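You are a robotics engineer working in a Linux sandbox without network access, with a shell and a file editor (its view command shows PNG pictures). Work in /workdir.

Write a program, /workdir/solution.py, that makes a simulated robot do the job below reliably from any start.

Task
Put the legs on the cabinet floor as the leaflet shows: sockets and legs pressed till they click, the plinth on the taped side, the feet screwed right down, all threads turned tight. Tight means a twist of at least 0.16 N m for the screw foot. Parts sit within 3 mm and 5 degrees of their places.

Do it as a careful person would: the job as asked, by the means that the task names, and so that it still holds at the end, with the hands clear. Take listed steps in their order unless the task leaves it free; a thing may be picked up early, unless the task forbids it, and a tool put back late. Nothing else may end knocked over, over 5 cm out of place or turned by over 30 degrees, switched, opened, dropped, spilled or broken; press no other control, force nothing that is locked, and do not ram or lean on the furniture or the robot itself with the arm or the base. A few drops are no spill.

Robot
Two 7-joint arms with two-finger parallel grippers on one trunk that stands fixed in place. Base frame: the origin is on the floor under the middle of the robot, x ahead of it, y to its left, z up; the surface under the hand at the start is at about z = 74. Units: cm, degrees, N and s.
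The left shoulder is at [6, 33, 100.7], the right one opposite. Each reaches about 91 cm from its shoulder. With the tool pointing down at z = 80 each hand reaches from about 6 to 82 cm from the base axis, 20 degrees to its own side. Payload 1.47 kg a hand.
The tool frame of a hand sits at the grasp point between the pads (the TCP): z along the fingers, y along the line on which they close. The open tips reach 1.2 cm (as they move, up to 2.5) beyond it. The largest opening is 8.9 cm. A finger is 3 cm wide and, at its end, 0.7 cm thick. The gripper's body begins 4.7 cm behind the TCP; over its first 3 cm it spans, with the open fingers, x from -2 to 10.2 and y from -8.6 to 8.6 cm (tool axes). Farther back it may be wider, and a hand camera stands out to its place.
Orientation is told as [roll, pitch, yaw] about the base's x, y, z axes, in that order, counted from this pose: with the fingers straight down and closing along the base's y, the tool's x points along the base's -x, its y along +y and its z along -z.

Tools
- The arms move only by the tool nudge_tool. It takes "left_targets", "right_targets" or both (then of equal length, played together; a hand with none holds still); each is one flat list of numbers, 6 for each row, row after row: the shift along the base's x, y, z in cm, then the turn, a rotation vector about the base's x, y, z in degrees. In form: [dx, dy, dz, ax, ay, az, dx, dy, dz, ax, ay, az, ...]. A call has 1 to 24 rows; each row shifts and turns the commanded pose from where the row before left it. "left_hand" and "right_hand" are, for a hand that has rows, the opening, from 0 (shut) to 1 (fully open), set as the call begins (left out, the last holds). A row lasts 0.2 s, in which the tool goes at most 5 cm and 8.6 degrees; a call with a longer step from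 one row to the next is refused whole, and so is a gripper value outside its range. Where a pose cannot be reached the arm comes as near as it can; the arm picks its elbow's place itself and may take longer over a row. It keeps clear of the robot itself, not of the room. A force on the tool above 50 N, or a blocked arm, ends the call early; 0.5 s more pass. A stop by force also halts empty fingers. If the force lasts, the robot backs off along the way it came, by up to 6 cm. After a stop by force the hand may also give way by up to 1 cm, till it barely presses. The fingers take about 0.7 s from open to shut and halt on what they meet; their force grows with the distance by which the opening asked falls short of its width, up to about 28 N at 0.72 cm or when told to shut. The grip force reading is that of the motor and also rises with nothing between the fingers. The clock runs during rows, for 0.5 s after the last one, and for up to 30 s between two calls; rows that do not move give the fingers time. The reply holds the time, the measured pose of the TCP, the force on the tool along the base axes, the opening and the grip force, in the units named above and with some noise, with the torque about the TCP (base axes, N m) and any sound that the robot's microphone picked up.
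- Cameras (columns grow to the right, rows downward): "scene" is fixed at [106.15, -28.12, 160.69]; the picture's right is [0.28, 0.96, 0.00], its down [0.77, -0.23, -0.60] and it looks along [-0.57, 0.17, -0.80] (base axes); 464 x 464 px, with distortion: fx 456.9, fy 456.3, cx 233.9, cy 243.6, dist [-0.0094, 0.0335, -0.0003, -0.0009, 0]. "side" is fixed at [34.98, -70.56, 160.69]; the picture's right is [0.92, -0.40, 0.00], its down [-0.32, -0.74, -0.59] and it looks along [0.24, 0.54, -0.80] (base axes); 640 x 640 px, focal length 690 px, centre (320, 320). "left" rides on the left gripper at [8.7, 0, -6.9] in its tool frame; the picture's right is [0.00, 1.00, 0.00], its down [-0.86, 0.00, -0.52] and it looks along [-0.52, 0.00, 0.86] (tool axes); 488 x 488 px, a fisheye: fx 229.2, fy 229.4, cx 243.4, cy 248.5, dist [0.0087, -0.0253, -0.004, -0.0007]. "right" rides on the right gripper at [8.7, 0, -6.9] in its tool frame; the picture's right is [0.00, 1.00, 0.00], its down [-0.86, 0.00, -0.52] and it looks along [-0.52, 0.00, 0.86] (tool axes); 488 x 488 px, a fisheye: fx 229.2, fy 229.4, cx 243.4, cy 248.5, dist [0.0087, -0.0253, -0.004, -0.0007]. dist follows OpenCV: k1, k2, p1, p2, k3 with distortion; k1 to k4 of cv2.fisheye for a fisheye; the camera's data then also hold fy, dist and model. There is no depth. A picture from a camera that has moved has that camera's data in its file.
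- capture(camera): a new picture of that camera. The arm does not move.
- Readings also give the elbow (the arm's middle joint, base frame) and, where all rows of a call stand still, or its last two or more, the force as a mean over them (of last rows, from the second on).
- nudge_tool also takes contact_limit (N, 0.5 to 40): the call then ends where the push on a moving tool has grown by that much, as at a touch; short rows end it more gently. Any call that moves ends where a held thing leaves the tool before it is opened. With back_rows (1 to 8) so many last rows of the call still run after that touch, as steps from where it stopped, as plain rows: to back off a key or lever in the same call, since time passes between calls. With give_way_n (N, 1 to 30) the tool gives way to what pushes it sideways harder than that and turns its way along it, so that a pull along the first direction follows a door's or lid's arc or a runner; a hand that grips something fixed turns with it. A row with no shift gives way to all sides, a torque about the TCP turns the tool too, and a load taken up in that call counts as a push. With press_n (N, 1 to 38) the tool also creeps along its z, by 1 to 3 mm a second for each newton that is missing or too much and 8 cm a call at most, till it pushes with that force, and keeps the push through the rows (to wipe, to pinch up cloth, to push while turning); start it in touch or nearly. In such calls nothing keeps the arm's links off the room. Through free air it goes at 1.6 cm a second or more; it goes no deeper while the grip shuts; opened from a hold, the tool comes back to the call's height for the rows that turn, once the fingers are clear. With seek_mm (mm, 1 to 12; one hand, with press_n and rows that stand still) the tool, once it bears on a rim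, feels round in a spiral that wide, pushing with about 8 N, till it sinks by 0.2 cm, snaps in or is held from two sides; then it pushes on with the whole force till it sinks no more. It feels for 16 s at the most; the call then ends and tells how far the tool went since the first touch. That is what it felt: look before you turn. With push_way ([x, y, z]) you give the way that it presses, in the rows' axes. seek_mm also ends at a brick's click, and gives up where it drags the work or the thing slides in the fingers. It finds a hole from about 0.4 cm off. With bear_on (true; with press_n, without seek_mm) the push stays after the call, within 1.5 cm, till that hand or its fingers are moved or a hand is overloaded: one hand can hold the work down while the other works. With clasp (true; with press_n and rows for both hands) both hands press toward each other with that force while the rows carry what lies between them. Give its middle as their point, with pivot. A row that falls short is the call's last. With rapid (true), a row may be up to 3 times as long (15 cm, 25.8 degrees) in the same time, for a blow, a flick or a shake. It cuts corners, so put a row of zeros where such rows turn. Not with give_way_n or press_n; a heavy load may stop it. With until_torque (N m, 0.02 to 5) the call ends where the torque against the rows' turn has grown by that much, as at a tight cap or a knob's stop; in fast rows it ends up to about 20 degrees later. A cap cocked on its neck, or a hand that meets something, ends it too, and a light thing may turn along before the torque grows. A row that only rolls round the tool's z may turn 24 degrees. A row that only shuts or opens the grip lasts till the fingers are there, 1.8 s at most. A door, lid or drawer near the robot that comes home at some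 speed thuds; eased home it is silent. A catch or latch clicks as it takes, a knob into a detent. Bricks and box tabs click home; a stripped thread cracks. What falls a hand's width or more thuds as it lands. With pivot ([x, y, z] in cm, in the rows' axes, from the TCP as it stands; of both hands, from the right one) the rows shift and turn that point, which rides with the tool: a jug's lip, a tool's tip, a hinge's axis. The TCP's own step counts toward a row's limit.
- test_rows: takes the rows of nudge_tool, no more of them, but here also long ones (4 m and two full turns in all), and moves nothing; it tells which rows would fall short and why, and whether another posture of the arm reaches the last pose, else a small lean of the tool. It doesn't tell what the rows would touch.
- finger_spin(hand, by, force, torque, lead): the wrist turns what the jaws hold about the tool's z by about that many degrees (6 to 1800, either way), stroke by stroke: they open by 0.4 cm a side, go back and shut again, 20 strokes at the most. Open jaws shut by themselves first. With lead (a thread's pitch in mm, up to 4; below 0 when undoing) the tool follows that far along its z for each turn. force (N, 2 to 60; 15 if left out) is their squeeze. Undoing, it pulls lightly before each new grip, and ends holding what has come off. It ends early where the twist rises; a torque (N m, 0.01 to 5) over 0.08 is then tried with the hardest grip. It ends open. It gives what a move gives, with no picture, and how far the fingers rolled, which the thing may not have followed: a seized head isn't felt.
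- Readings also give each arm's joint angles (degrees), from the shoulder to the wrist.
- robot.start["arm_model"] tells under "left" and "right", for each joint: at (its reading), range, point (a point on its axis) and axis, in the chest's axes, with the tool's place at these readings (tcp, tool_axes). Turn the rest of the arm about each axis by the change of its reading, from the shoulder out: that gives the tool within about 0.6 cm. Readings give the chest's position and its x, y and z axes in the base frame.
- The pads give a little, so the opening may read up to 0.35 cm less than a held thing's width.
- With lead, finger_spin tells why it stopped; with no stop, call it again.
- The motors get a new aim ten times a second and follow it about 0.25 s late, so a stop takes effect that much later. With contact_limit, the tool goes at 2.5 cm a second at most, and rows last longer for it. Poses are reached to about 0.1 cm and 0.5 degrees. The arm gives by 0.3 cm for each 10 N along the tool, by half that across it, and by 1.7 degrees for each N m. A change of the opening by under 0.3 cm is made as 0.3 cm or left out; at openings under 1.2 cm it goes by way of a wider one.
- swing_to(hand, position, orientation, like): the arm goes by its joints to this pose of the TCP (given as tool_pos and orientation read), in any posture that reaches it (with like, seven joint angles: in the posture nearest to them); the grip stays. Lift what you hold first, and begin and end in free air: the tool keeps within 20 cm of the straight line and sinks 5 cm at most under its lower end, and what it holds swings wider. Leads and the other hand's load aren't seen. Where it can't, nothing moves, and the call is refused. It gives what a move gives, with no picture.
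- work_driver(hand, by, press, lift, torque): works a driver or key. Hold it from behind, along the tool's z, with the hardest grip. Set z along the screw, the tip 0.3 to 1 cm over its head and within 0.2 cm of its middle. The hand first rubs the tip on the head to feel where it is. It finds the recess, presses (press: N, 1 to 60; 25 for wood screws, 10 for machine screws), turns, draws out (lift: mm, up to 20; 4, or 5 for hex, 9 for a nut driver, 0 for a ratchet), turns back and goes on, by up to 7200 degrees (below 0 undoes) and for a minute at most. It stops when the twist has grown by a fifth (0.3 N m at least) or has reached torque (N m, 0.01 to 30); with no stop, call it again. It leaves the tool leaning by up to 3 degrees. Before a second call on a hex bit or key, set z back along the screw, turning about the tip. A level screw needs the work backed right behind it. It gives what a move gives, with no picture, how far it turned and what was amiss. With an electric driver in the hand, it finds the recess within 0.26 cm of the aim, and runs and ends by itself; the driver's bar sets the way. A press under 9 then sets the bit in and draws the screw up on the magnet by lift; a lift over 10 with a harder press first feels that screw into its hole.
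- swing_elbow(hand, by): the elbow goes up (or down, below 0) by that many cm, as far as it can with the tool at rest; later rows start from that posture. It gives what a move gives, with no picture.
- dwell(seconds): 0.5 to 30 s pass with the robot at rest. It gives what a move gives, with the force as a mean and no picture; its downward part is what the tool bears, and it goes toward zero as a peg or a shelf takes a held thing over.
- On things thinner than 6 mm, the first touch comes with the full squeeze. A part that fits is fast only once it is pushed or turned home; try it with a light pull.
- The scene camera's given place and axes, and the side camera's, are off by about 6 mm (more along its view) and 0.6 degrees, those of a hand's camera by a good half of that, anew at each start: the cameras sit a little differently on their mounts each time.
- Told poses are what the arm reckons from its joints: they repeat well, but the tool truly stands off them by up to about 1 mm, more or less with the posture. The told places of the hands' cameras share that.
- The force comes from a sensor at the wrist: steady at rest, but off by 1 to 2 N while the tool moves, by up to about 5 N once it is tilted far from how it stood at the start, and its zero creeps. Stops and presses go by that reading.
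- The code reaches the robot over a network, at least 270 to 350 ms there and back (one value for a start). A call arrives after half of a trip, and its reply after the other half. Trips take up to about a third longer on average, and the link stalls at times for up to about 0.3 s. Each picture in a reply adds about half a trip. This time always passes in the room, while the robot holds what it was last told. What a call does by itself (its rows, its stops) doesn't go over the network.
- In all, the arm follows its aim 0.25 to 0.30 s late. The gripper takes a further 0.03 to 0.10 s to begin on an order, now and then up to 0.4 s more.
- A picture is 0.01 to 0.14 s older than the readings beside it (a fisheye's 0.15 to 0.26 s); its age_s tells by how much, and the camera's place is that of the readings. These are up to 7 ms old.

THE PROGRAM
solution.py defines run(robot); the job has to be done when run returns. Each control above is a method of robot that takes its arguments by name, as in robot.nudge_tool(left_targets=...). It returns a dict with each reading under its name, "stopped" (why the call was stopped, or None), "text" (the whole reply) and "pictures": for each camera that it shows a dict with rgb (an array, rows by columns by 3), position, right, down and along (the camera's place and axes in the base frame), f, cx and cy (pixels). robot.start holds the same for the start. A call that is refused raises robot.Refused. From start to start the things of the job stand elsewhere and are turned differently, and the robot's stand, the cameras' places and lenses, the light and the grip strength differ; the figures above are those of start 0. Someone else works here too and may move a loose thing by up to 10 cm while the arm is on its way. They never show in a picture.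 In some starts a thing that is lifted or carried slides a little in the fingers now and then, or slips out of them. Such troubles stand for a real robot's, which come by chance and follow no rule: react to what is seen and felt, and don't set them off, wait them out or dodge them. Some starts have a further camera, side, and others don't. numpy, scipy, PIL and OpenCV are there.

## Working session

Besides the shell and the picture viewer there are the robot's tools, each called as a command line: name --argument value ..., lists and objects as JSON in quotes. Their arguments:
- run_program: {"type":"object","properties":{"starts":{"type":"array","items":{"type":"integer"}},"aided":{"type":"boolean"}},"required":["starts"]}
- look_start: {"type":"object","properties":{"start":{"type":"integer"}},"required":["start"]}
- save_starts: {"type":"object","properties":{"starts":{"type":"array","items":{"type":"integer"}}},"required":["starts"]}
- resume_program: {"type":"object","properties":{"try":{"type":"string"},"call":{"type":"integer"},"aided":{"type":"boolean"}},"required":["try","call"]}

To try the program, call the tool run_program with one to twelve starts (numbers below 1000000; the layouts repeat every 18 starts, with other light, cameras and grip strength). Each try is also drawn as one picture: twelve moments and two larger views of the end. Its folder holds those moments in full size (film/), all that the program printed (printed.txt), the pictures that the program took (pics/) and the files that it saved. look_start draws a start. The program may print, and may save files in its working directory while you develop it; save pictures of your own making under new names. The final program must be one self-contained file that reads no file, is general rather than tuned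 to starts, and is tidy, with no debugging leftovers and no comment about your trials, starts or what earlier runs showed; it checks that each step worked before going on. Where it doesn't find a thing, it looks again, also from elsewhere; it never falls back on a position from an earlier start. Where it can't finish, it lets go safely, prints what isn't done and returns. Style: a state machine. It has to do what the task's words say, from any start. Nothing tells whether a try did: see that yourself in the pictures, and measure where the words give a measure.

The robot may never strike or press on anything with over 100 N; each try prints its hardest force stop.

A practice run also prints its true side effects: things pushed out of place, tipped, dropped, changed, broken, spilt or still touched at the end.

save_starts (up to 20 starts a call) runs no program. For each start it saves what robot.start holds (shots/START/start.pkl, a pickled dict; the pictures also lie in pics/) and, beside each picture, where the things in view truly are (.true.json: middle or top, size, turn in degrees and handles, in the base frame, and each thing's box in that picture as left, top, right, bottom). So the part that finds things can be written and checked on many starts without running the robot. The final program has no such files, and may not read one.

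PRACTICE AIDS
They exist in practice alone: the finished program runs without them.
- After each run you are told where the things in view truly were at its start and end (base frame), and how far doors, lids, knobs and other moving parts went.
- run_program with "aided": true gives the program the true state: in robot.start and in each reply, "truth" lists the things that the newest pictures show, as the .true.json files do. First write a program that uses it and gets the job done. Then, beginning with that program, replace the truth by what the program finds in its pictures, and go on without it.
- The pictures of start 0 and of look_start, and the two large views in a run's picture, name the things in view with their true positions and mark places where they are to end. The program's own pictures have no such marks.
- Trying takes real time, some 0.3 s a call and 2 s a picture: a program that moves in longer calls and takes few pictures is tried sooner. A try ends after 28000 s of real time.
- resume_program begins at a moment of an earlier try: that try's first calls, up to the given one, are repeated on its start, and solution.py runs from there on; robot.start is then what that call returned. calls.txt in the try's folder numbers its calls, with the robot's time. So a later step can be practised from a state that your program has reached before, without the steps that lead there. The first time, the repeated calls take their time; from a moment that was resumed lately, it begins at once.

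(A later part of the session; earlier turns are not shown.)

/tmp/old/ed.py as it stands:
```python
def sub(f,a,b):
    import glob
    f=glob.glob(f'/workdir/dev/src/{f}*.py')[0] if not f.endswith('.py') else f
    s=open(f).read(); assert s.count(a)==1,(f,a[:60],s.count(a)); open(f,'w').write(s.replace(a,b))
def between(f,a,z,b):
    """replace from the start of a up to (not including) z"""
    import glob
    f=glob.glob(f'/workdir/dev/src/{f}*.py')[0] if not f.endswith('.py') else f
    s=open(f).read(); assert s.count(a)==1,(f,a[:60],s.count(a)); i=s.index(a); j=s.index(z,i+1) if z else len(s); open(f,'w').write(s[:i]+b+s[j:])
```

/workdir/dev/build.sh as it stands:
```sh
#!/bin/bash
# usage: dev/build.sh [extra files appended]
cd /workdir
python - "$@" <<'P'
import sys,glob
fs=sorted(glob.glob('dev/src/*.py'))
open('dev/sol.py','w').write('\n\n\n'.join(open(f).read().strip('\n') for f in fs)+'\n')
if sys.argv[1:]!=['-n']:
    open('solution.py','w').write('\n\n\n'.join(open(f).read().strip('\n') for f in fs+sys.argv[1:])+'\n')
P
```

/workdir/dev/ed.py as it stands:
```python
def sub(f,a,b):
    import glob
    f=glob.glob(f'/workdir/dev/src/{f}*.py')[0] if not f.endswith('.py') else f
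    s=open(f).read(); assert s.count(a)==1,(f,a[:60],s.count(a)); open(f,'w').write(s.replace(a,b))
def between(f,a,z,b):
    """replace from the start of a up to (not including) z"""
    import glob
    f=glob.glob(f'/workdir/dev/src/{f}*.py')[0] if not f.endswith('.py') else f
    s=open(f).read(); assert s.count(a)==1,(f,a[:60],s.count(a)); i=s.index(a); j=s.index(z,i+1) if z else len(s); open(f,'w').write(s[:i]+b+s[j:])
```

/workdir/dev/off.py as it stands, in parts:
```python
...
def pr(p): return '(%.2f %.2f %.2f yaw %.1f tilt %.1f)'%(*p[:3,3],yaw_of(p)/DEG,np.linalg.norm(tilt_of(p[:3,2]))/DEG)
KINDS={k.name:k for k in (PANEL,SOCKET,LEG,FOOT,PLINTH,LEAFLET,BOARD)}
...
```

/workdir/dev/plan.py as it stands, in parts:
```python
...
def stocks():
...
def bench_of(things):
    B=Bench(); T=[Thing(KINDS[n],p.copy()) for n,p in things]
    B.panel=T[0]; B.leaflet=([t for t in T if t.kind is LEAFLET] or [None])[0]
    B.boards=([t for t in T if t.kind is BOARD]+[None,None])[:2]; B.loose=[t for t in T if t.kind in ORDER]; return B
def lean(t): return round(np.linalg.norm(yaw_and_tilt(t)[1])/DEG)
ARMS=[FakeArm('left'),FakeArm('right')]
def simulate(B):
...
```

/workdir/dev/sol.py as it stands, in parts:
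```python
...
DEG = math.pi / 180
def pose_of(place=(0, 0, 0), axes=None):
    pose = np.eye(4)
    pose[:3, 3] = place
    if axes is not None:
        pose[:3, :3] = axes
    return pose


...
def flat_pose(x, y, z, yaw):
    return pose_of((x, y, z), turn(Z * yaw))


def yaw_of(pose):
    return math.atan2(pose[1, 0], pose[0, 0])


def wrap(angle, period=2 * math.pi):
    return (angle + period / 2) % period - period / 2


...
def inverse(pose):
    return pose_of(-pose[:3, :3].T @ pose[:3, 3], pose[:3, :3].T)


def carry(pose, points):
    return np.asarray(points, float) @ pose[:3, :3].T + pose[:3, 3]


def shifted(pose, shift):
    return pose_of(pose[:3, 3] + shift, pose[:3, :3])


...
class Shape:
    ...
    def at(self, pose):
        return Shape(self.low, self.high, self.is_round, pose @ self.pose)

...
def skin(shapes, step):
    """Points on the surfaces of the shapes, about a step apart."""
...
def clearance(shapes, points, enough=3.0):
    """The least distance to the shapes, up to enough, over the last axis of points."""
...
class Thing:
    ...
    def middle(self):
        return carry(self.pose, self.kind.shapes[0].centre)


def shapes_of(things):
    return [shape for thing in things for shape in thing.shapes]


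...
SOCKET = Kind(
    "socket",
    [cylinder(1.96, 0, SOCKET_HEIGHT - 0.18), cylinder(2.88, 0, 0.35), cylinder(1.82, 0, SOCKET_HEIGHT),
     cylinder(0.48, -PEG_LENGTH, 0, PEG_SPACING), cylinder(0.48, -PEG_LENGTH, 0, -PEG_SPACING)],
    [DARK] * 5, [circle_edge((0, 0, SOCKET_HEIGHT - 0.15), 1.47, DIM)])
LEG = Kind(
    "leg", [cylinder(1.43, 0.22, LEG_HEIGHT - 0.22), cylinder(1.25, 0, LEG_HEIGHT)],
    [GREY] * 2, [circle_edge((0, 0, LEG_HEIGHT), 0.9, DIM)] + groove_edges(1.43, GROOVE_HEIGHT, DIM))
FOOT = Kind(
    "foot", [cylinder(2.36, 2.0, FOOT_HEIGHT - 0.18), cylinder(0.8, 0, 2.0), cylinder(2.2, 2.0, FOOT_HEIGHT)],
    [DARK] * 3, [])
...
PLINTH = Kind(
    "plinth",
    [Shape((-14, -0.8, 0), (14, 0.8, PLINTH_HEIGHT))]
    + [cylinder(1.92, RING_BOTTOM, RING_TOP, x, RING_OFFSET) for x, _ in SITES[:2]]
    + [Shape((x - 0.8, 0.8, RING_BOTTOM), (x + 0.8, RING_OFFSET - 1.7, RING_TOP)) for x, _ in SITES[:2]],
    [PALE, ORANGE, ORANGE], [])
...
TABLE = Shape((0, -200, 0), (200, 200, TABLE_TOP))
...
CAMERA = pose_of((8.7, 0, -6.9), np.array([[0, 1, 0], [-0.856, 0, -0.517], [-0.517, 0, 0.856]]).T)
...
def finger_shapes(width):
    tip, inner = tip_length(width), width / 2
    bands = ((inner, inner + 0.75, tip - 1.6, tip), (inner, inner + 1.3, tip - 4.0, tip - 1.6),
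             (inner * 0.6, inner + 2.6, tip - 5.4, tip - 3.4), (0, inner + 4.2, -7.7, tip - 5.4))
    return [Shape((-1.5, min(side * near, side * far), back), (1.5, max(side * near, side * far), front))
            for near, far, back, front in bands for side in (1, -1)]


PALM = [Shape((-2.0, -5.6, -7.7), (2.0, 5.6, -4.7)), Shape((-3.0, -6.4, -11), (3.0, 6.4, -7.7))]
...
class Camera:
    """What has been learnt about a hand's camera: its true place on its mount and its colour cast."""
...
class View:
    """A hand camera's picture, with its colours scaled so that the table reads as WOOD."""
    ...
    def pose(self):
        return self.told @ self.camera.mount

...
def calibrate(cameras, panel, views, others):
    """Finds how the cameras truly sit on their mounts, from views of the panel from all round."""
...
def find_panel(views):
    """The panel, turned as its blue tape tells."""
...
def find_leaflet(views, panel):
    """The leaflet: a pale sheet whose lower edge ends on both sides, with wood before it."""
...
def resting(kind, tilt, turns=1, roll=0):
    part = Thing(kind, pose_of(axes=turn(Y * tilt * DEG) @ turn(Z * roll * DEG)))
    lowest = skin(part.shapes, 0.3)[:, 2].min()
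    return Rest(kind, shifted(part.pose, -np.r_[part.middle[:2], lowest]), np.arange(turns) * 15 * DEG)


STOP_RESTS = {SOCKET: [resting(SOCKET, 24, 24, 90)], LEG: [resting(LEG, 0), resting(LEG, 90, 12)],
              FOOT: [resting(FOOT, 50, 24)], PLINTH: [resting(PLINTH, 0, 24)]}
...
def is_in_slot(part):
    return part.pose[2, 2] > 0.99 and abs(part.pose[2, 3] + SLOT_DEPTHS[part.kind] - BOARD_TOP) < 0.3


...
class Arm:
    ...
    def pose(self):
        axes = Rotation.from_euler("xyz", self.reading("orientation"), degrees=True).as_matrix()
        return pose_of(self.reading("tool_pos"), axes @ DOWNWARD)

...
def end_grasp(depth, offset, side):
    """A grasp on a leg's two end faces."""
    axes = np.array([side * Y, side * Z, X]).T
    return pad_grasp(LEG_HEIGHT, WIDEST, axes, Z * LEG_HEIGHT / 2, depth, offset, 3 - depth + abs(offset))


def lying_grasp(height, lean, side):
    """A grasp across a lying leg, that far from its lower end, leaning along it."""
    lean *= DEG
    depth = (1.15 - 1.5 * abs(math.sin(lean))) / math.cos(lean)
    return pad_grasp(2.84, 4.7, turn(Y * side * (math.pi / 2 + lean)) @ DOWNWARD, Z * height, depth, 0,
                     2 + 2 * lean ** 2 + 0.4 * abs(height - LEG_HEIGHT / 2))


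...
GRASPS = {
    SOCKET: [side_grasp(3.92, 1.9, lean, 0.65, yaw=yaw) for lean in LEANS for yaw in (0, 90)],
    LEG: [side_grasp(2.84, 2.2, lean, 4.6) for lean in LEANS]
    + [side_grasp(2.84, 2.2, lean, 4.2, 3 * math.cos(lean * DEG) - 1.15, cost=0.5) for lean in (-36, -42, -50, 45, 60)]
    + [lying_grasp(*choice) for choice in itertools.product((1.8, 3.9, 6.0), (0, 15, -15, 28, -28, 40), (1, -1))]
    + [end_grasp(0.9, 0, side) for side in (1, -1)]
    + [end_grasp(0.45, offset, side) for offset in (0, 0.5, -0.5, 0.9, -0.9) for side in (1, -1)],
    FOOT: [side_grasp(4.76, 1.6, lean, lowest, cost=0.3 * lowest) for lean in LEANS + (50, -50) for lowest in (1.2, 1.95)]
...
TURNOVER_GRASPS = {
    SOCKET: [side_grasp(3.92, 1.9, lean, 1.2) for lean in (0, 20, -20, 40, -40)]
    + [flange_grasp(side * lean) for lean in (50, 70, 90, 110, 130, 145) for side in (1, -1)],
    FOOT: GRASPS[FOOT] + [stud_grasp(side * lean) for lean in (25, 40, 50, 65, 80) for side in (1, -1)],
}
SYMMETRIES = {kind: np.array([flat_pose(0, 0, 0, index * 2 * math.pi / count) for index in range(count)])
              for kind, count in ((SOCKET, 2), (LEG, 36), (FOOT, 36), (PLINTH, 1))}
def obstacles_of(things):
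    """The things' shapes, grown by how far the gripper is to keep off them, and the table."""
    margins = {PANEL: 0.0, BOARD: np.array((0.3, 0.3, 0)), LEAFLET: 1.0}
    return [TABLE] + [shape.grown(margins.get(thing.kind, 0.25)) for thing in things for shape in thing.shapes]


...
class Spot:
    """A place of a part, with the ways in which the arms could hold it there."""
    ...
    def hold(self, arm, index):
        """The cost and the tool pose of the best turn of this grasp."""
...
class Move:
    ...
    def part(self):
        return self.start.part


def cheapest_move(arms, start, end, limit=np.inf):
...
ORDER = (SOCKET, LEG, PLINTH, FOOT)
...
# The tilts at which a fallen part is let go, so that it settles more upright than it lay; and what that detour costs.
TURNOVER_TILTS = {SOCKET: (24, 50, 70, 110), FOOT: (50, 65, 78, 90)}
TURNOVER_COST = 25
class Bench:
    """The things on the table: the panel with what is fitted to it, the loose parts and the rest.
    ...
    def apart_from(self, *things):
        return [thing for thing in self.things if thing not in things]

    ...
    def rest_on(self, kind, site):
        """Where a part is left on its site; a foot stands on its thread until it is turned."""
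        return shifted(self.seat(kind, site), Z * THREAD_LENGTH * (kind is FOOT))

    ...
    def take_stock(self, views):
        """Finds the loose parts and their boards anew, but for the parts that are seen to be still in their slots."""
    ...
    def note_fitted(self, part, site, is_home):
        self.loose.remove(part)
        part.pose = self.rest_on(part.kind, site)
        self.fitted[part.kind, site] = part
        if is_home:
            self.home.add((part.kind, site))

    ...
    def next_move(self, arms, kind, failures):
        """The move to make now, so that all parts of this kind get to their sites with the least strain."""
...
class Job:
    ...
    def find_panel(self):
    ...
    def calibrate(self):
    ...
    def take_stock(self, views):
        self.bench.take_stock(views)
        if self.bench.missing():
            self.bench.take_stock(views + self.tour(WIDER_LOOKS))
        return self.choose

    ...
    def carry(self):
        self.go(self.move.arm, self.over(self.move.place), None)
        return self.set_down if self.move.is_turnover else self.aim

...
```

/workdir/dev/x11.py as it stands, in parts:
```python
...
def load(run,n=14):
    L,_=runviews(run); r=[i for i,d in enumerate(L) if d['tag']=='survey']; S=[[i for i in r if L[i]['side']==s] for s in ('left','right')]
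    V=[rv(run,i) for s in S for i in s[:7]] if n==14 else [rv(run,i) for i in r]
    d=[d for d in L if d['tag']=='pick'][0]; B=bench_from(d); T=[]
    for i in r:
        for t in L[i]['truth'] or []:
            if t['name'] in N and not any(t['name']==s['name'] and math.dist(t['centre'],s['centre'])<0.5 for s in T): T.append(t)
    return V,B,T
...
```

```bash
cd /workdir; cat dev/x18.py; head -c 900 runs/018_start105/pics/010_left.json; echo; sed -n '1,12p' runs/018_start105/calls.txt | cut -c1-200; python3 - <<'E'
import json
for t in json.load(open('/workdir/shots/15/pics/000_scene.true.json'))['things']: print({k:v for k,v in t.items() if k!='box'})
E
```

```text
"""offline: random fallen parts -> can the planner get them to their sites?"""
from plan import *
import random,collections
S=stocks(); rng=random.Random(int(sys.argv[1])); tally=collections.defaultdict(list)
CASES=[(FOOT,180),(FOOT,90),(FOOT,50),(FOOT,150),(SOCKET,110),(SOCKET,180),(SOCKET,40),(LEG,90),(LEG,70),(PLINTH,35)]
def tiltd(p): return np.linalg.norm(tilt_of(p.pose[:3,2]))/DEG
for n in range(int(sys.argv[2])):
    kind,tilt=CASES[n%len(CASES)]; lay=rng.choice(sorted(S)); B=bench_of(S[lay])
    for k in ORDER:
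        parts=[p for p in B.loose if p.kind is k]; sites=list(range(len(parts))); rng.shuffle(sites)
        for p,s in list(zip(parts,sites))[:len(parts)-(k is kind)]: B.note_fitted(p,s,True)
        if k is kind: break
    part=[p for p in B.loose if p.kind is kind][0]; src=part.pose[:2,3].copy(); dst=B.seat(kind,B.open_sites(kind)[0])[:2,3]
    if math.dist(src,B.panel.pose[:2,3])>32: src=B.boards[kind in (FOOT,PLINTH)].pose[:2,3]
    for _ in range(500):
        xy=src+(dst-src)*rng.random()+np.array([rng.gauss(0,5),rng.gauss(0,5)])
        surf=[t for t in [B.panel]+B.boards if t and t.shapes[0].distance(np.array([[*xy,75]]))[0]<0]
        floor=surf[0].pose[2,3] if surf else 74
        if kind is PLINTH:
            rp=Thing(kind,pose_of(axes=turn(-X*tilt*DEG))); rp=shifted(rp.pose,-Z*skin(rp.shapes,.3)[:,2].min())
        else: rp=resting(kind,tilt,1,rng.random()*180).pose
        part.pose=flat_pose(*xy,floor,rng.random()*6.28)@rp
        if clearance(shapes_of(B.apart_from(part)),skin(part.shapes,0.6))>-0.05: break
    out=[]; t=time.time(); ok=False
    for _ in range(4):
        m=B.next_move(ARMS,kind,[])
        if not m: out.append('NONE'); break
        out.append('%s c%.0f l%d>%d'%('T%.0f'%tiltd(m.end.part) if m.is_turnover else m.end.site,m.cost,lean(m.pick),lean(m.place)))
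        if m.end.site is not None: ok=True; break
        part.pose=m.end.part.pose
        if m.is_turnover:
            td=tiltd(part); new={FOOT:50 if td<85 else 90,SOCKET:24 if td<85 else 110}[kind]; ax=part.pose[:3,2]
            fl=PANEL_TOP if B.panel.shapes[0].distance(np.array([[*part.middle[:2],75]]))[0]<0 else BOARD_TOP
            part.pose=flat_pose(*part.middle[:2],fl,math.atan2(ax[1],ax[0]))@resting(kind,new,1,90).pose
    tally[kind.name,tilt].append(ok)
    print(lay,kind.name,tilt,'at %.0f %.0f %.1f'%(*xy,floor),'; '.join(out),'%.0fs'%(time.time()-t),flush=True)
print({k:'%d/%d'%(sum(v),len(v)) for k,v in tally.items()})
{"position": [39.62, -17.69, 108.94], "right": [0.0013, 1.0, 0.0022], "down": [0.857, -0.0023, 0.5154], "along": [0.5154, 0.0011, -0.857], "f": 229.2, "cx": 243.4, "cy": 248.5, "fy": 229.4, "dist": [0.0087, -0.0253, -0.004, -0.0007], "model": "fisheye", "age_s": 0.253}
1 2.2 s swing_elbow
2 2.6 s test_rows
3 6.1 s nudge_tool
4 8.1 s swing_to
5 8.5 s test_rows
6 11.8 s nudge_tool
7 13.2 s dwell
8 13.5 s capture
9 14.2 s test_rows
10 16.9 s nudge_tool
11 18.3 s dwell
12 18.6 s capture
{'name': 'cabinet floor panel', 'centre': [49.2, -18.3, 74.9], 'size': [28.0, 27.0, 1.8], 'yaw': -101.0, 'tilt': 0, 'foot_top_z': [74.0, 75.8]}
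{'name': 'plinth board', 'centre': [51.5, -51.1, 79.8], 'size': [28.0, 7.2, 6.8], 'yaw': 0.0, 'tilt': 0, 'foot_top_z': [76.4, 83.2]}
{'name': 'leg socket', 'centre': [42.4, 16.0, 77.2], 'size': [5.8, 5.8, 3.9], 'yaw': -90.0, 'tilt': 0, 'foot_top_z': [75.3, 79.2]}
{'name': 'cabinet leg', 'centre': [42.5, 5.2, 79.3], 'size': [2.9, 2.9, 7.8], 'yaw': -90.0, 'tilt': 0, 'foot_top_z': [75.4, 83.2]}
{'name': 'screw foot', 'centre': [40.4, -41.3, 76.3], 'size': [4.8, 4.8, 3.2], 'yaw': -90.0, 'tilt': 0, 'foot_top_z': [74.7, 77.9]}
{'name': 'leg socket', 'centre': [49.8, 16.1, 77.2], 'size': [5.8, 5.8, 3.9], 'yaw': -90.0, 'tilt': 0, 'foot_top_z': [75.3, 79.2]}
{'name': 'cabinet leg', 'centre': [49.9, 5.3, 79.3], 'size': [2.9, 2.9, 7.8], 'yaw': -90.0, 'tilt': 0, 'foot_top_z': [75.4, 83.2]}
{'name': 'screw foot', 'centre': [47.8, -41.3, 76.3], 'size': [4.8, 4.8, 3.2], 'yaw': -90.0, 'tilt': 0, 'foot_top_z': [74.7, 77.9]}
{'name': 'leg socket', 'centre': [57.2, 16.1, 77.2], 'size': [5.8, 5.8, 3.9], 'yaw': -90.0, 'tilt': 0, 'foot_top_z': [75.3, 79.2]}
{'name': 'cabinet leg', 'centre': [57.3, 5.3, 79.3], 'size': [2.9, 2.9, 7.8], 'yaw': -90.0, 'tilt': 0, 'foot_top_z': [75.4, 83.2]}
{'name': 'screw foot', 'centre': [55.2, -41.3, 76.3], 'size': [4.8, 4.8, 3.2], 'yaw': -90.0, 'tilt': 0, 'foot_top_z': [74.7, 77.9]}
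{'name': 'leg socket', 'centre': [64.6, 16.2, 77.2], 'size': [5.8, 5.8, 3.9], 'yaw': -90.0, 'tilt': 0, 'foot_top_z': [75.3, 79.2]}
{'name': 'cabinet leg', 'centre': [71.8, 15.6, 75.4], 'size': [2.9, 2.9, 7.8], 'yaw': 30.0, 'tilt': 90, 'foot_top_z': [73.6, 77.2]}
{'name': 'screw foot', 'centre': [62.6, -41.3, 76.3], 'size': [4.8, 4.8, 3.2], 'yaw': -90.0, 'tilt': 0, 'foot_top_z': [74.7, 77.9]}
{'name': 'leg board', 'centre': [53.6, 11.3, 75.2], 'size': [21.0, 30.0, 2.4], 'yaw': -90.0, 'tilt': 0, 'foot_top_z': [74.0, 76.4]}
{'name': 'foot board', 'centre': [51.5, -47.5, 76.1], 'size': [21.0, 30.0, 4.2], 'yaw': -90.0, 'tilt': 0, 'foot_top_z': [74.0, 78.2]}
```

```bash
cd /workdir/dev; cat > pv.py <<'E'
"""views from the pictures of a tidy run"""
from off import *
import json,re
from PIL import Image
def pics(run,lo=1,hi=10**6,cams=None):
    cams=cams or {s:Camera() for s in ('left','right')}; V=[]
    for f in sorted(glob.glob(f'/workdir/runs/{run}/pics/*.json')):
        n,side=re.search(r'(\d+)_(\w+)\.json',f).groups()
        if side not in cams or not lo<=int(n)<=hi: continue
        p=json.load(open(f)); p['rgb']=np.array(Image.open(f[:-4]+'png').convert('RGB'))
        told=pose_of(p['position'],np.array([p[k] for k in ('right','down','along')]).T); tool=told@inverse(CAMERA)
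        v=View(p,cams[side],[s.at(tool) for s in finger_shapes(8.88)+PALM]); v.n=int(n); v.side=side; v.tool=tool; V.append(v)
    return V,cams
E
cat > x25.py <<'E'
from pv import *
from plan import *
V,cams=pics('018_start105'); print([(v.n,v.side[0]) for v in V])
B=Bench(); first=V[:16]; B.panel=find_panel(first); calibrate(list(cams.values()),B.panel,first,[]); B.leaflet=find_leaflet(first,B.panel); B.take_stock(first)
for t in B.things: print(t.kind.name,pr(t.pose))
pickle.dump([(t.kind.name,t.pose) for t in B.things],open('v/s105.pkl','wb'))
print(simulate(B))
E
(python3 plan.py 15 > v/o1.txt 2>&1 &); python3 x25.py; cat v/o1.txt
```

```text
[(10, 'l'), (15, 'l'), (20, 'l'), (25, 'l'), (30, 'l'), (36, 'l'), (41, 'l'), (46, 'l'), (55, 'r'), (60, 'r'), (65, 'r'), (70, 'r'), (75, 'r'), (81, 'r'), (86, 'r'), (91, 'r'), (101, 'l'), (113, 'l'), (131, 'r'), (144, 'r'), (155, 'r'), (166, 'r'), (186, 'l'), (197, 'l'), (214, 'r'), (225, 'r'), (243, 'l'), (253, 'l'), (271, 'r'), (282, 'r'), (297, 'r'), (301, 'r'), (305, 'r'), (309, 'r'), (313, 'r'), (318, 'r'), (322, 'r'), (329, 'l'), (333, 'l'), (337, 'l'), (342, 'l'), (346, 'l'), (350, 'l'), (354, 'l'), (359, 'l'), (363, 'l'), (367, 'l'), (371, 'l'), (375, 'l'), (379, 'l'), (384, 'l'), (391, 'r'), (395, 'r'), (400, 'r'), (404, 'r'), (409, 'r'), (413, 'r'), (417, 'r')]
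panel (49.12 -18.28 75.80 yaw -101.2 tilt 0.0)
leaflet (73.55 -28.95 74.00 yaw 2.4 tilt 0.0)
board (53.44 11.31 76.40 yaw 0.4 tilt 0.0)
board (51.38 -47.43 76.40 yaw 0.1 tilt 0.0)
plinth (51.39 -53.86 76.33 yaw 0.0 tilt 0.0)
socket (42.32 16.08 76.40 yaw 90.4 tilt 0.0)
socket (64.51 16.19 76.40 yaw 90.4 tilt 0.0)
socket (57.11 16.15 76.40 yaw 90.4 tilt 0.0)
socket (49.71 16.11 76.40 yaw 90.4 tilt 0.0)
foot (62.45 -41.21 74.70 yaw 0.0 tilt 0.0)
foot (55.07 -41.21 74.70 yaw 0.0 tilt 0.0)
foot (47.68 -41.24 74.70 yaw 0.0 tilt 0.0)
leg (69.70 19.03 75.43 yaw -60.1 tilt 90.0)
foot (40.29 -41.25 74.70 yaw 0.0 tilt 0.0)
leg (42.38 5.20 75.40 yaw 0.0 tilt 0.0)
leg (49.77 5.24 75.40 yaw 0.0 tilt 0.0)
leg (57.16 5.30 75.40 yaw 0.0 tilt 0.0)
['l:NONE', 'stroke290 l0', 'stroke290 l0', 'stroke290 l0', 'stroke290 l10']
15 l-L c5 l0>0 r-43>-13; l1R c10 l48>42 r119>-1; stroke290 l0; stroke290 l0; stroke290 l0; stroke290 l10 (28s)
```

```bash
cd /workdir/dev; cat > x26.py <<'E'
from plan import *
B=bench_of(pickle.load(open('v/s105.pkl','rb')))
for p,s in zip([p for p in B.loose if p.kind is SOCKET],range(4)): B.note_fitted(p,s,True)
leg=[p for p in B.loose if p.kind is LEG and not is_in_slot(p)][0]
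for p,s in zip([p for p in B.loose if p.kind is LEG and p is not leg],(1,2,3)): pass
ob=obstacles_of(B.apart_from(leg)); st=Spot(leg,ob,[])
stops=B.stops(STOP_RESTS[LEG],ob,[B.panel]); print(len(stops),sum(s.pose[2,2]>0.9 for s in stops))
SS=[Spot(s,ob,[]) for s in stops]
for i,g in enumerate(GRASPS[LEG]):
    c=[st.hold(a,i)[0] for a in ARMS]
    if min(c)<np.inf:
        a=ARMS[int(np.argmin(c))]
        print(i,'w%.1f'%g.width,np.round(g.tool[:3,3],1),np.round(g.tool[:3,2],2),np.round(c,1),'stops up',sum(np.isfinite(s.hold(a,i)[0]) for s in SS if s.part.pose[2,2]>0.9),'lying',sum(np.isfinite(s.hold(a,i)[0]) for s in SS if s.part.pose[2,2]<0.9))
for site in range(4):
    e=Spot(Thing(LEG,B.rest_on(LEG,site)),ob,[],site); c=[cheapest_move(ARMS,s,e).cost for s in SS]
    print(site,'up',np.round([x for x,s in zip(c,SS) if s.part.pose[2,2]>0.9],1),'lying finite',sum(np.isfinite(x) for x,s in zip(c,SS) if s.part.pose[2,2]<0.9))
E
python3 x26.py
```

```text
95 5
0 up [0. 0. 0. 0. 0.] lying finite 76
1 up [0. 0. 0. 0. 0.] lying finite 76
2 up [0. 0. 0. 0. 0.] lying finite 76
3 up [0. 0. 0. 0. 0.] lying finite 76
```

```bash
cd /workdir/dev; python3 - <<'E'
from ed import *
sub('60','''    + [end_grasp(0.9, 0, side) for side in (1, -1)]
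''','''    + [lying_grasp(*choice) for choice in itertools.product((0.5, 7.3), (0, 15, -15), (1, -1))]
    + [end_grasp(0.9, 0, side) for side in (1, -1)]
''')
E
./build.sh -n; cat > x27.py <<'E'
"""x27.py SEED N kind: a loose part lies on the table at or near a board's edge -> can the planner get it home?"""
from plan import *
import random
S=stocks(); rng=random.Random(int(sys.argv[1])); kind=KINDS[sys.argv[3]]; good=0; N=int(sys.argv[2])
for n in range(N):
    lay=rng.choice(sorted(S)); B=bench_of(S[lay])
    if None in B.boards: continue
    for k in ORDER:
        parts=sorted([p for p in B.loose if p.kind is k],key=lambda p:k is not PLINTH and not is_in_slot(p)); sites=list(range(len(parts))); rng.shuffle(sites)
        for p,s in list(zip(parts,sites))[:len(parts)-(k is kind)]: B.note_fitted(p,s,True)
        if k is kind: break
    part=[p for p in B.loose if p.kind is kind][0]; board=B.boards[kind is FOOT]; bp=board.pose if board.pose[0,0]>0 else board.pose@flat_pose(0,0,0,math.pi)
    want=rng.choice((0,0,0.3,0.8,2,5)); yaw=rng.random()*6.28; y=rng.uniform(-11,11); way=1 if kind is LEG or rng.random()<0.7 else -1
    for x in np.arange(15,40,0.1):
        part.pose=flat_pose(*carry(bp,(way*x,y,0))[:2],74,yaw)@resting(kind,{LEG:90,FOOT:50}[kind]).pose
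        if clearance(board.shapes,skin(part.shapes,0.4),9)>want: break
    if clearance(shapes_of(B.apart_from(part)),skin(part.shapes,0.5))<-0.01 or part.middle[0]<37: N-=1; continue
    out=[]; t=time.time(); ok=False; at=part.middle
    for _ in range(4):
        m=B.next_move(ARMS,kind,[])
        if not m: out.append('NONE'); break
        out.append('%s w%.1f c%.0f l%d>%d'%('T' if m.is_turnover else m.end.site,m.grasp.width,m.cost,lean(m.pick),lean(m.place)))
        if m.end.site is not None: ok=True; break
        part.pose=m.end.part.pose
        if m.is_turnover: part.pose=shifted(part.pose,-Z*0.6)
    good+=ok
    print(lay,'gap',want,'at %.0f %.0f yaw %.0f'%(*at[:2],wrap(yaw-yaw_of(bp))/DEG),'; '.join(out),'%.0fs'%(time.time()-t),flush=True)
print(good,'of',N)
E
(timeout 560 python3 x27.py 1 45 foot > v/o1.txt 2>&1 &); timeout 560 python3 x27.py 1 45 leg; cat v/o1.txt
```

```text
4 gap 5 at 91 8 yaw 136 NONE 5s
15 gap 0.3 at 72 5 yaw -101 None w7.8 c4 l10>0; 0 w2.8 c10 l48>42 10s
3 gap 0.8 at 80 25 yaw -113 None w7.8 c5 l20>0; 0 w2.8 c11 l48>42 8s
0 gap 5 at 80 14 yaw 79 None w7.8 c4 l20>0; 1 w2.8 c11 l48>42 10s
9 gap 0 at 85 27 yaw -90 None w7.8 c6 l30>0; 1 w2.8 c11 l48>42 8s
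16 gap 2 at 83 17 yaw 142 2 w2.8 c14 l40>50 1s
15 gap 0.3 at 74 16 yaw -163 None w2.8 c5 l0>0; 3 w2.8 c10 l54>36 10s
1 gap 0 at 86 26 yaw -78 None w7.8 c6 l30>10; 1 w2.8 c11 l54>36 8s
17 gap 5 at 81 25 yaw -163 2 w2.8 c14 l40>50 1s
0 gap 0.8 at 76 16 yaw -47 None w7.8 c6 l10>0; 1 w2.8 c11 l48>42 11s
6 gap 2 at 79 21 yaw -166 3 w2.8 c18 l40>50 7s
10 gap 2 at 83 17 yaw -150 1 w2.8 c13 l40>50 1s
17 gap 0 at 74 10 yaw -89 None w7.8 c3 l10>0; 0 w2.8 c11 l48>42 9s
8 gap 0 at 72 12 yaw 55 None w7.8 c4 l10>10; 2 w2.8 c11 l54>36 11s
5 gap 0.8 at 82 4 yaw 170 3 w2.8 c14 l40>50 1s
12 gap 5 at 81 8 yaw -176 2 w2.8 c12 l48>42 1s
13 gap 5 at 82 24 yaw -15 None w2.8 c5 l15>15; 3 w2.8 c11 l48>42 9s
16 gap 0.8 at 80 16 yaw -117 None w7.8 c7 l20>10; 3 w2.8 c11 l48>42 7s
9 gap 2 at 88 29 yaw -62 None w7.8 c8 l40>0; 1 w2.8 c11 l48>42 7s
14 gap 0 at 85 28 yaw 74 None w7.8 c8 l30>10; 3 w2.8 c13 l48>42 7s
13 gap 0 at 76 33 yaw 117 None w7.8 c4 l10>10; 3 w2.8 c11 l54>36 8s
3 gap 0 at 79 5 yaw -99 None w7.8 c5 l20>10; 3 w2.8 c11 l48>42 8s
5 gap 0.3 at 82 6 yaw 122 NONE 9s
7 gap 0 at 75 25 yaw 137 None w7.8 c3 l10>10; 2 w2.8 c11 l48>42 8s
4 gap 2 at 89 9 yaw 29 NONE 4s
9 gap 0 at 85 8 yaw -136 NONE 9s
13 gap 0 at 77 18 yaw 41 NONE 10s
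7 gap 2 at 76 14 yaw 91 3 w2.8 c15 l40>50 1s
3 gap 0.3 at 80 11 yaw -99 None w7.8 c5 l20>0; 0 w2.8 c11 l48>42 8s
12 gap 0 at 74 21 yaw 90 None w7.8 c3 l0>0; 0 w2.8 c11 l48>42 8s
17 gap 0.3 at 75 11 yaw 72 None w7.8 c4 l10>10; 2 w2.8 c10 l54>36 8s
8 gap 0.3 at 73 5 yaw 13 None w2.8 c6 l15>15; 2 w2.8 c11 l48>42 11s
9 gap 0 at 86 16 yaw -66 NONE 9s
8 gap 0.3 at 70 9 yaw -92 None w7.8 c3 l0>0; 0 w2.8 c10 l48>42 10s
15 gap 0 at 71 22 yaw -81 None w7.8 c3 l0>0; 0 w2.8 c10 l48>42 10s
10 gap 2 at 84 -1 yaw -32 None w2.8 c12 l28>28; 1 w2.8 c12 l40>50 10s
10 gap 0 at 80 13 yaw -103 None w7.8 c5 l20>10; 3 w2.8 c11 l48>42 7s
8 gap 2 at 75 13 yaw 156 None w7.8 c5 l10>0; 3 w2.8 c11 l48>42 11s
0 gap 5 at 81 25 yaw -24 None w2.8 c4 l15>15; 2 w2.8 c11 l40>50 10s
0 gap 0 at 74 22 yaw 93 None w7.8 c3 l0>0; 1 w2.8 c11 l48>42 10s
12 gap 0 at 77 15 yaw -170 None w2.8 c4 l15>15; 1 w2.8 c11 l48>42 9s
14 gap 0 at 85 21 yaw -104 None w7.8 c6 l30>10; 3 w2.8 c13 l40>50 8s
36 of 42
4 gap 0.8 at 86 -35 yaw 13 None w4.8 c9 l30>31; 3 w4.8 c5 l20>35 26s
0 gap 0.8 at 38 -32 yaw -113 0 w4.8 c7 l23>40 1s
16 gap 0 at 43 -42 yaw 144 1 w4.8 c5 l17>40 0s
3 gap 0.3 at 81 -30 yaw 96 NONE 37s
16 gap 0.3 at 79 -43 yaw -168 3 w4.8 c5 l21>30 0s
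0 gap 0 at 75 -39 yaw -57 NONE 66s
0 gap 0 at 38 -48 yaw 60 1 w4.8 c9 l17>40 1s
8 gap 0.3 at 70 -54 yaw 148 0 w4.8 c4 l24>30 0s
16 gap 5 at 85 -48 yaw -20 NONE 37s
13 gap 5 at 81 -42 yaw -130 3 w4.8 c4 l30>20 0s
6 gap 0 at 75 -32 yaw -2 NONE 58s
6 gap 2 at 78 -48 yaw 64 0 w4.8 c6 l17>40 0s
9 gap 2 at 85 -40 yaw -81 1 w4.8 c11 l23>50 35s
3 gap 0 at 82 -48 yaw 42 0 w4.8 c13 l23>50 45s
```

```bash
cd /workdir/dev; python3 - <<'E'
from ed import *
sub('70','TURNOVER_TILTS = {SOCKET: (24, 50, 70, 110), FOOT: (50, 65, 78, 90)}','TURNOVER_TILTS = {SOCKET: (24, 50, 70, 110), LEG: (90,), FOOT: (50, 65, 78, 90)}')
sub('60','''    FOOT: GRASPS[FOOT] + [stud_grasp''','''    LEG: GRASPS[LEG],
    FOOT: GRASPS[FOOT] + [stud_grasp''')
E
./build.sh -n; cat > x28.py <<'E'
"""x28.py SEED N kind: like x27 but tells whether the pick alone is possible, and with which margins"""
from plan import *
import random,sol
S=stocks(); rng=random.Random(int(sys.argv[1])); kind=KINDS[sys.argv[3]]; N=int(sys.argv[2]); res=[]
def best(part,ob):
    st=Spot(part,ob,[],None,TURNOVER_GRASPS[kind],SYMMETRIES[LEG] if kind is FOOT else None)
    return min(st.hold(a,i)[0]+g.cost for a in ARMS for i,g in enumerate(st.grasps))
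for n in range(N):
    lay=rng.choice(sorted(S)); B=bench_of(S[lay])
    if None in B.boards: continue
    for k in ORDER:
        if k is kind: break
        for s,p in enumerate([p for p in B.loose if p.kind is k]): B.note_fitted(p,s,True)
    part=max([p for p in B.loose if p.kind is kind],key=lambda p:(not is_in_slot(p),p.middle[0])); board=B.boards[kind is FOOT]; bp=board.pose if board.pose[0,0]>0 else board.pose@flat_pose(0,0,0,math.pi)
    want=rng.choice((0,0,0.3,0.8,2)); yaw=rng.random()*6.28; y=rng.uniform(-11,11)
    for x in np.arange(15,40,0.1):
        part.pose=flat_pose(*carry(bp,(x,y,0))[:2],74,yaw)@resting(kind,{LEG:90,FOOT:50}[kind]).pose
        if clearance(board.shapes,skin(part.shapes,0.4),9)>want: break
    if clearance(shapes_of(B.apart_from(part)),skin(part.shapes,0.5))<-0.01: continue
    c=best(part,obstacles_of(B.apart_from(part))); res.append(np.isfinite(c))
    if not np.isfinite(c):
        print(lay,'gap',want,'at %.0f %.0f yaw %.0f'%(*part.middle[:2],wrap(yaw-yaw_of(bp))/DEG),'no margin %.0f'%best(part,[TABLE]+shapes_of(B.apart_from(part))),'no board %.0f'%best(part,obstacles_of(B.apart_from(part,board))),'free %.0f'%best(part,[TABLE]),flush=True)
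print(sum(res),'of',len(res))
E
(timeout 560 python3 x28.py 1 120 foot > v/o1.txt 2>&1 &); timeout 560 python3 x28.py 1 200 leg; sleep 45; cat v/o1.txt
```

```text
14 gap 0.3 at 85 19 yaw -100 no margin 6 no board 6 free 5
11 gap 0.8 at 78 23 yaw -31 no margin 6 no board 6 free 3
13 gap 0 at 75 17 yaw -95 no margin 4 no board 5 free 3
9 gap 0.3 at 85 17 yaw -89 no margin inf no board 7 free 5
9 gap 0 at 87 21 yaw -45 no margin 9 no board 8 free 8
4 gap 0 at 86 17 yaw 123 no margin inf no board 7 free 7
13 gap 0 at 77 18 yaw 41 no margin 6 no board 4 free 3
9 gap 0 at 87 19 yaw 123 no margin inf no board 9 free 8
2 gap 0 at 81 5 yaw -131 no margin inf no board 5 free 5
1 gap 0.3 at 87 28 yaw -60 no margin inf no board 6 free 6
4 gap 2 at 88 9 yaw 45 no margin inf no board inf free inf
8 gap 0.8 at 73 5 yaw -159 no margin 5 no board 4 free 3
8 gap 0 at 73 2 yaw 15 no margin inf no board 4 free 3
6 gap 0.3 at 75 10 yaw 107 no margin 6 no board 3 free 3
14 gap 2 at 89 16 yaw 30 no margin inf no board inf free inf
4 gap 2 at 88 18 yaw -57 no margin inf no board inf free inf
14 gap 0 at 86 24 yaw -136 no margin inf no board 7 free 7
6 gap 2 at 78 10 yaw 1 no margin 4 no board inf free 4
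9 gap 0 at 88 21 yaw 149 no margin inf no board 6 free 6
2 gap 0.8 at 81 5 yaw -131 no margin inf no board 5 free 5
1 gap 0 at 87 30 yaw 112 no margin 7 no board 5 free 5
8 gap 0 at 73 5 yaw -142 no margin 7 no board 5 free 3
8 gap 0.3 at 73 3 yaw 176 no margin 5 no board 5 free 3
9 gap 0 at 88 27 yaw 147 no margin inf no board 6 free 6
4 gap 0 at 86 7 yaw 5 no margin inf no board inf free 8
2 gap 0.8 at 81 5 yaw -125 no margin inf no board 5 free 5
4 gap 0.3 at 85 22 yaw -113 no margin 6 no board 5 free 5
14 gap 0.8 at 86 19 yaw 119 no margin inf no board 8 free 7
2 gap 0.3 at 80 1 yaw 64 no margin 7 no board 7 free 5
1 gap 0 at 88 33 yaw -48 no margin 9 no board 8 free 7
160 of 190
12 gap 0.8 at 74 -37 yaw -139 no margin 4 no board 11 free 2
14 gap 0.3 at 86 -36 yaw -109 no margin inf no board 4 free 4
6 gap 0.8 at 75 -39 yaw -104 no margin inf no board 2 free 2
9 gap 0 at 82 -28 yaw -95 no margin inf no board 3 free 3
6 gap 0.3 at 74 -30 yaw 97 no margin inf no board inf free 2
15 gap 2 at 72 -40 yaw 142 no margin 2 no board 5 free 2
15 gap 0 at 70 -50 yaw -92 no margin 4 no board 3 free 2
12 gap 0 at 74 -49 yaw 64 no margin 4 no board 3 free 2
0 gap 0.8 at 75 -35 yaw -78 no margin inf no board 4 free 2
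10 gap 0.8 at 79 -40 yaw -144 no margin 4 no board 2 free 2
17 gap 0.3 at 75 -33 yaw 12 no margin 4 no board inf free 3
2 gap 0 at 80 -46 yaw -58 no margin inf no board 4 free 4
8 gap 0 at 70 -40 yaw 93 no margin 4 no board 2 free 2
9 gap 0.8 at 83 -37 yaw -110 no margin inf no board 3 free 3
3 gap 0 at 82 -44 yaw 106 no margin inf no board 3 free 3
6 gap 0.3 at 74 -31 yaw 34 no margin 5 no board inf free 3
16 gap 0.8 at 80 -44 yaw 75 no margin inf no board 3 free 3
13 gap 0 at 76 -40 yaw -92 no margin 4 no board 2 free 2
6 gap 0 at 75 -32 yaw 10510 gap 0 at 80 -46 yaw 108 NONE 94s
7 gap 0 at 75 -47 yaw 148 3 w4.8 c5 l24>30 1s
rd 3 free 3
14 gap 0 at 84 -22 yaw -71 no margin inf no board 5 free 4
16 gap 0 at 80 -51 yaw 130 no margin 5 no board 2 free 2
6 gap 0.8 at 75 -36 yaw 32 no margin 4 no board 6 free 3
6 gap 0.3 at 75 -33 yaw -123 no margin inf no board inf free 2
17 gap 0.3 at 75 -35 yaw -31 no margin 5 no board 5 free 3
17 gap 0.8 at 75 -42 yaw -84 no margin inf no board 4 free 2
17 gap 0 at 75 -46 yaw 96 no margin inf no board 2 free 2
16 gap 0.3 at 80 -51 yaw 127 no margin inf no board 2 free 2
9 gap 0 at 82 -35 yaw -50 no margin inf no board 4 free 4
4 gap 0 at 85 -40 yaw 125 no margin inf no board 3 free 3
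2 gap 0.3 at 81 -49 yaw 121 no margin inf no board 2 free 2
1 gap 0.3 at 87 -29 yaw 6 no margin 5 no board inf free 5
2 gap 0.8 at 78 -36 yaw 31 no margin 4 no board 7 free 3
1 gap 0 at 88 -22 yaw 88 no margin 6 no board inf free 6
13 gap 0 at 76 -39 yaw 44 no margin 4 no board 3 free 3
7 gap 0 at 74 -52 yaw -87 no margin 5 no board 2 free 2
14 gap 0 at 84 -24 yaw 81 no margin inf no board 4 free 3
17 gap 0.8 at 75 -48 yaw -122 no margin inf no board 2 free 2
17 gap 0 at 75 -48 yaw 110 no margin inf no board 2 free 2
2 gap 2 at 80 -35 yaw -139 no margin 4 no board inf free 2
9 gap 0 at 83 -36 yaw 118 no margin inf no board 2 free 2
2 gap 0 at 79 -38 yaw 69 no margin inf no board inf free 2
12 gap 0 at 75 -35 yaw 99 no margin inf no board 13 free 2
2 gap 0 at 81 -49 yaw -142 no margin 7 no board 2 free 2
16 gap 0 at 81 -55 yaw 59 no margin inf no board 3 free 3
4 gap 0.3 at 85 -38 yaw 113 no margin inf no board 3 free 3
9 gap 0 at 83 -45 yaw -41 no margin inf no board 4 free 4
1 gap 0.3 at 87 -30 yaw -63 no margin inf no board 8 free 8
17 gap 0 at 75 -44 yaw 64 no margin 4 no board 3 free 2
4 gap 2 at 87 -48 yaw 48 no margin inf no board inf free inf
10 gap 2 at 81 -38 yaw -38 no margin 6 no board inf free 4
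7 gap 0 at 76 -39 yaw 118 no margin inf no board 6 free 2
7 gap 0.8 at 75 -41 yaw 127 no margin inf no board 4 free 2
6 gap 0.3 at 76 -44 yaw 102 no margin inf no board 2 free 2
17 gap 0.3 at 75 -38 yaw 59 no margin inf no board inf free 2
1 gap 0.8 at 87 -28 yaw -113 no margin inf no board 5 free 4
3 gap 0.3 at 83 -49 yaw -101 no margin inf no board 4 free 4
51 of 108
```

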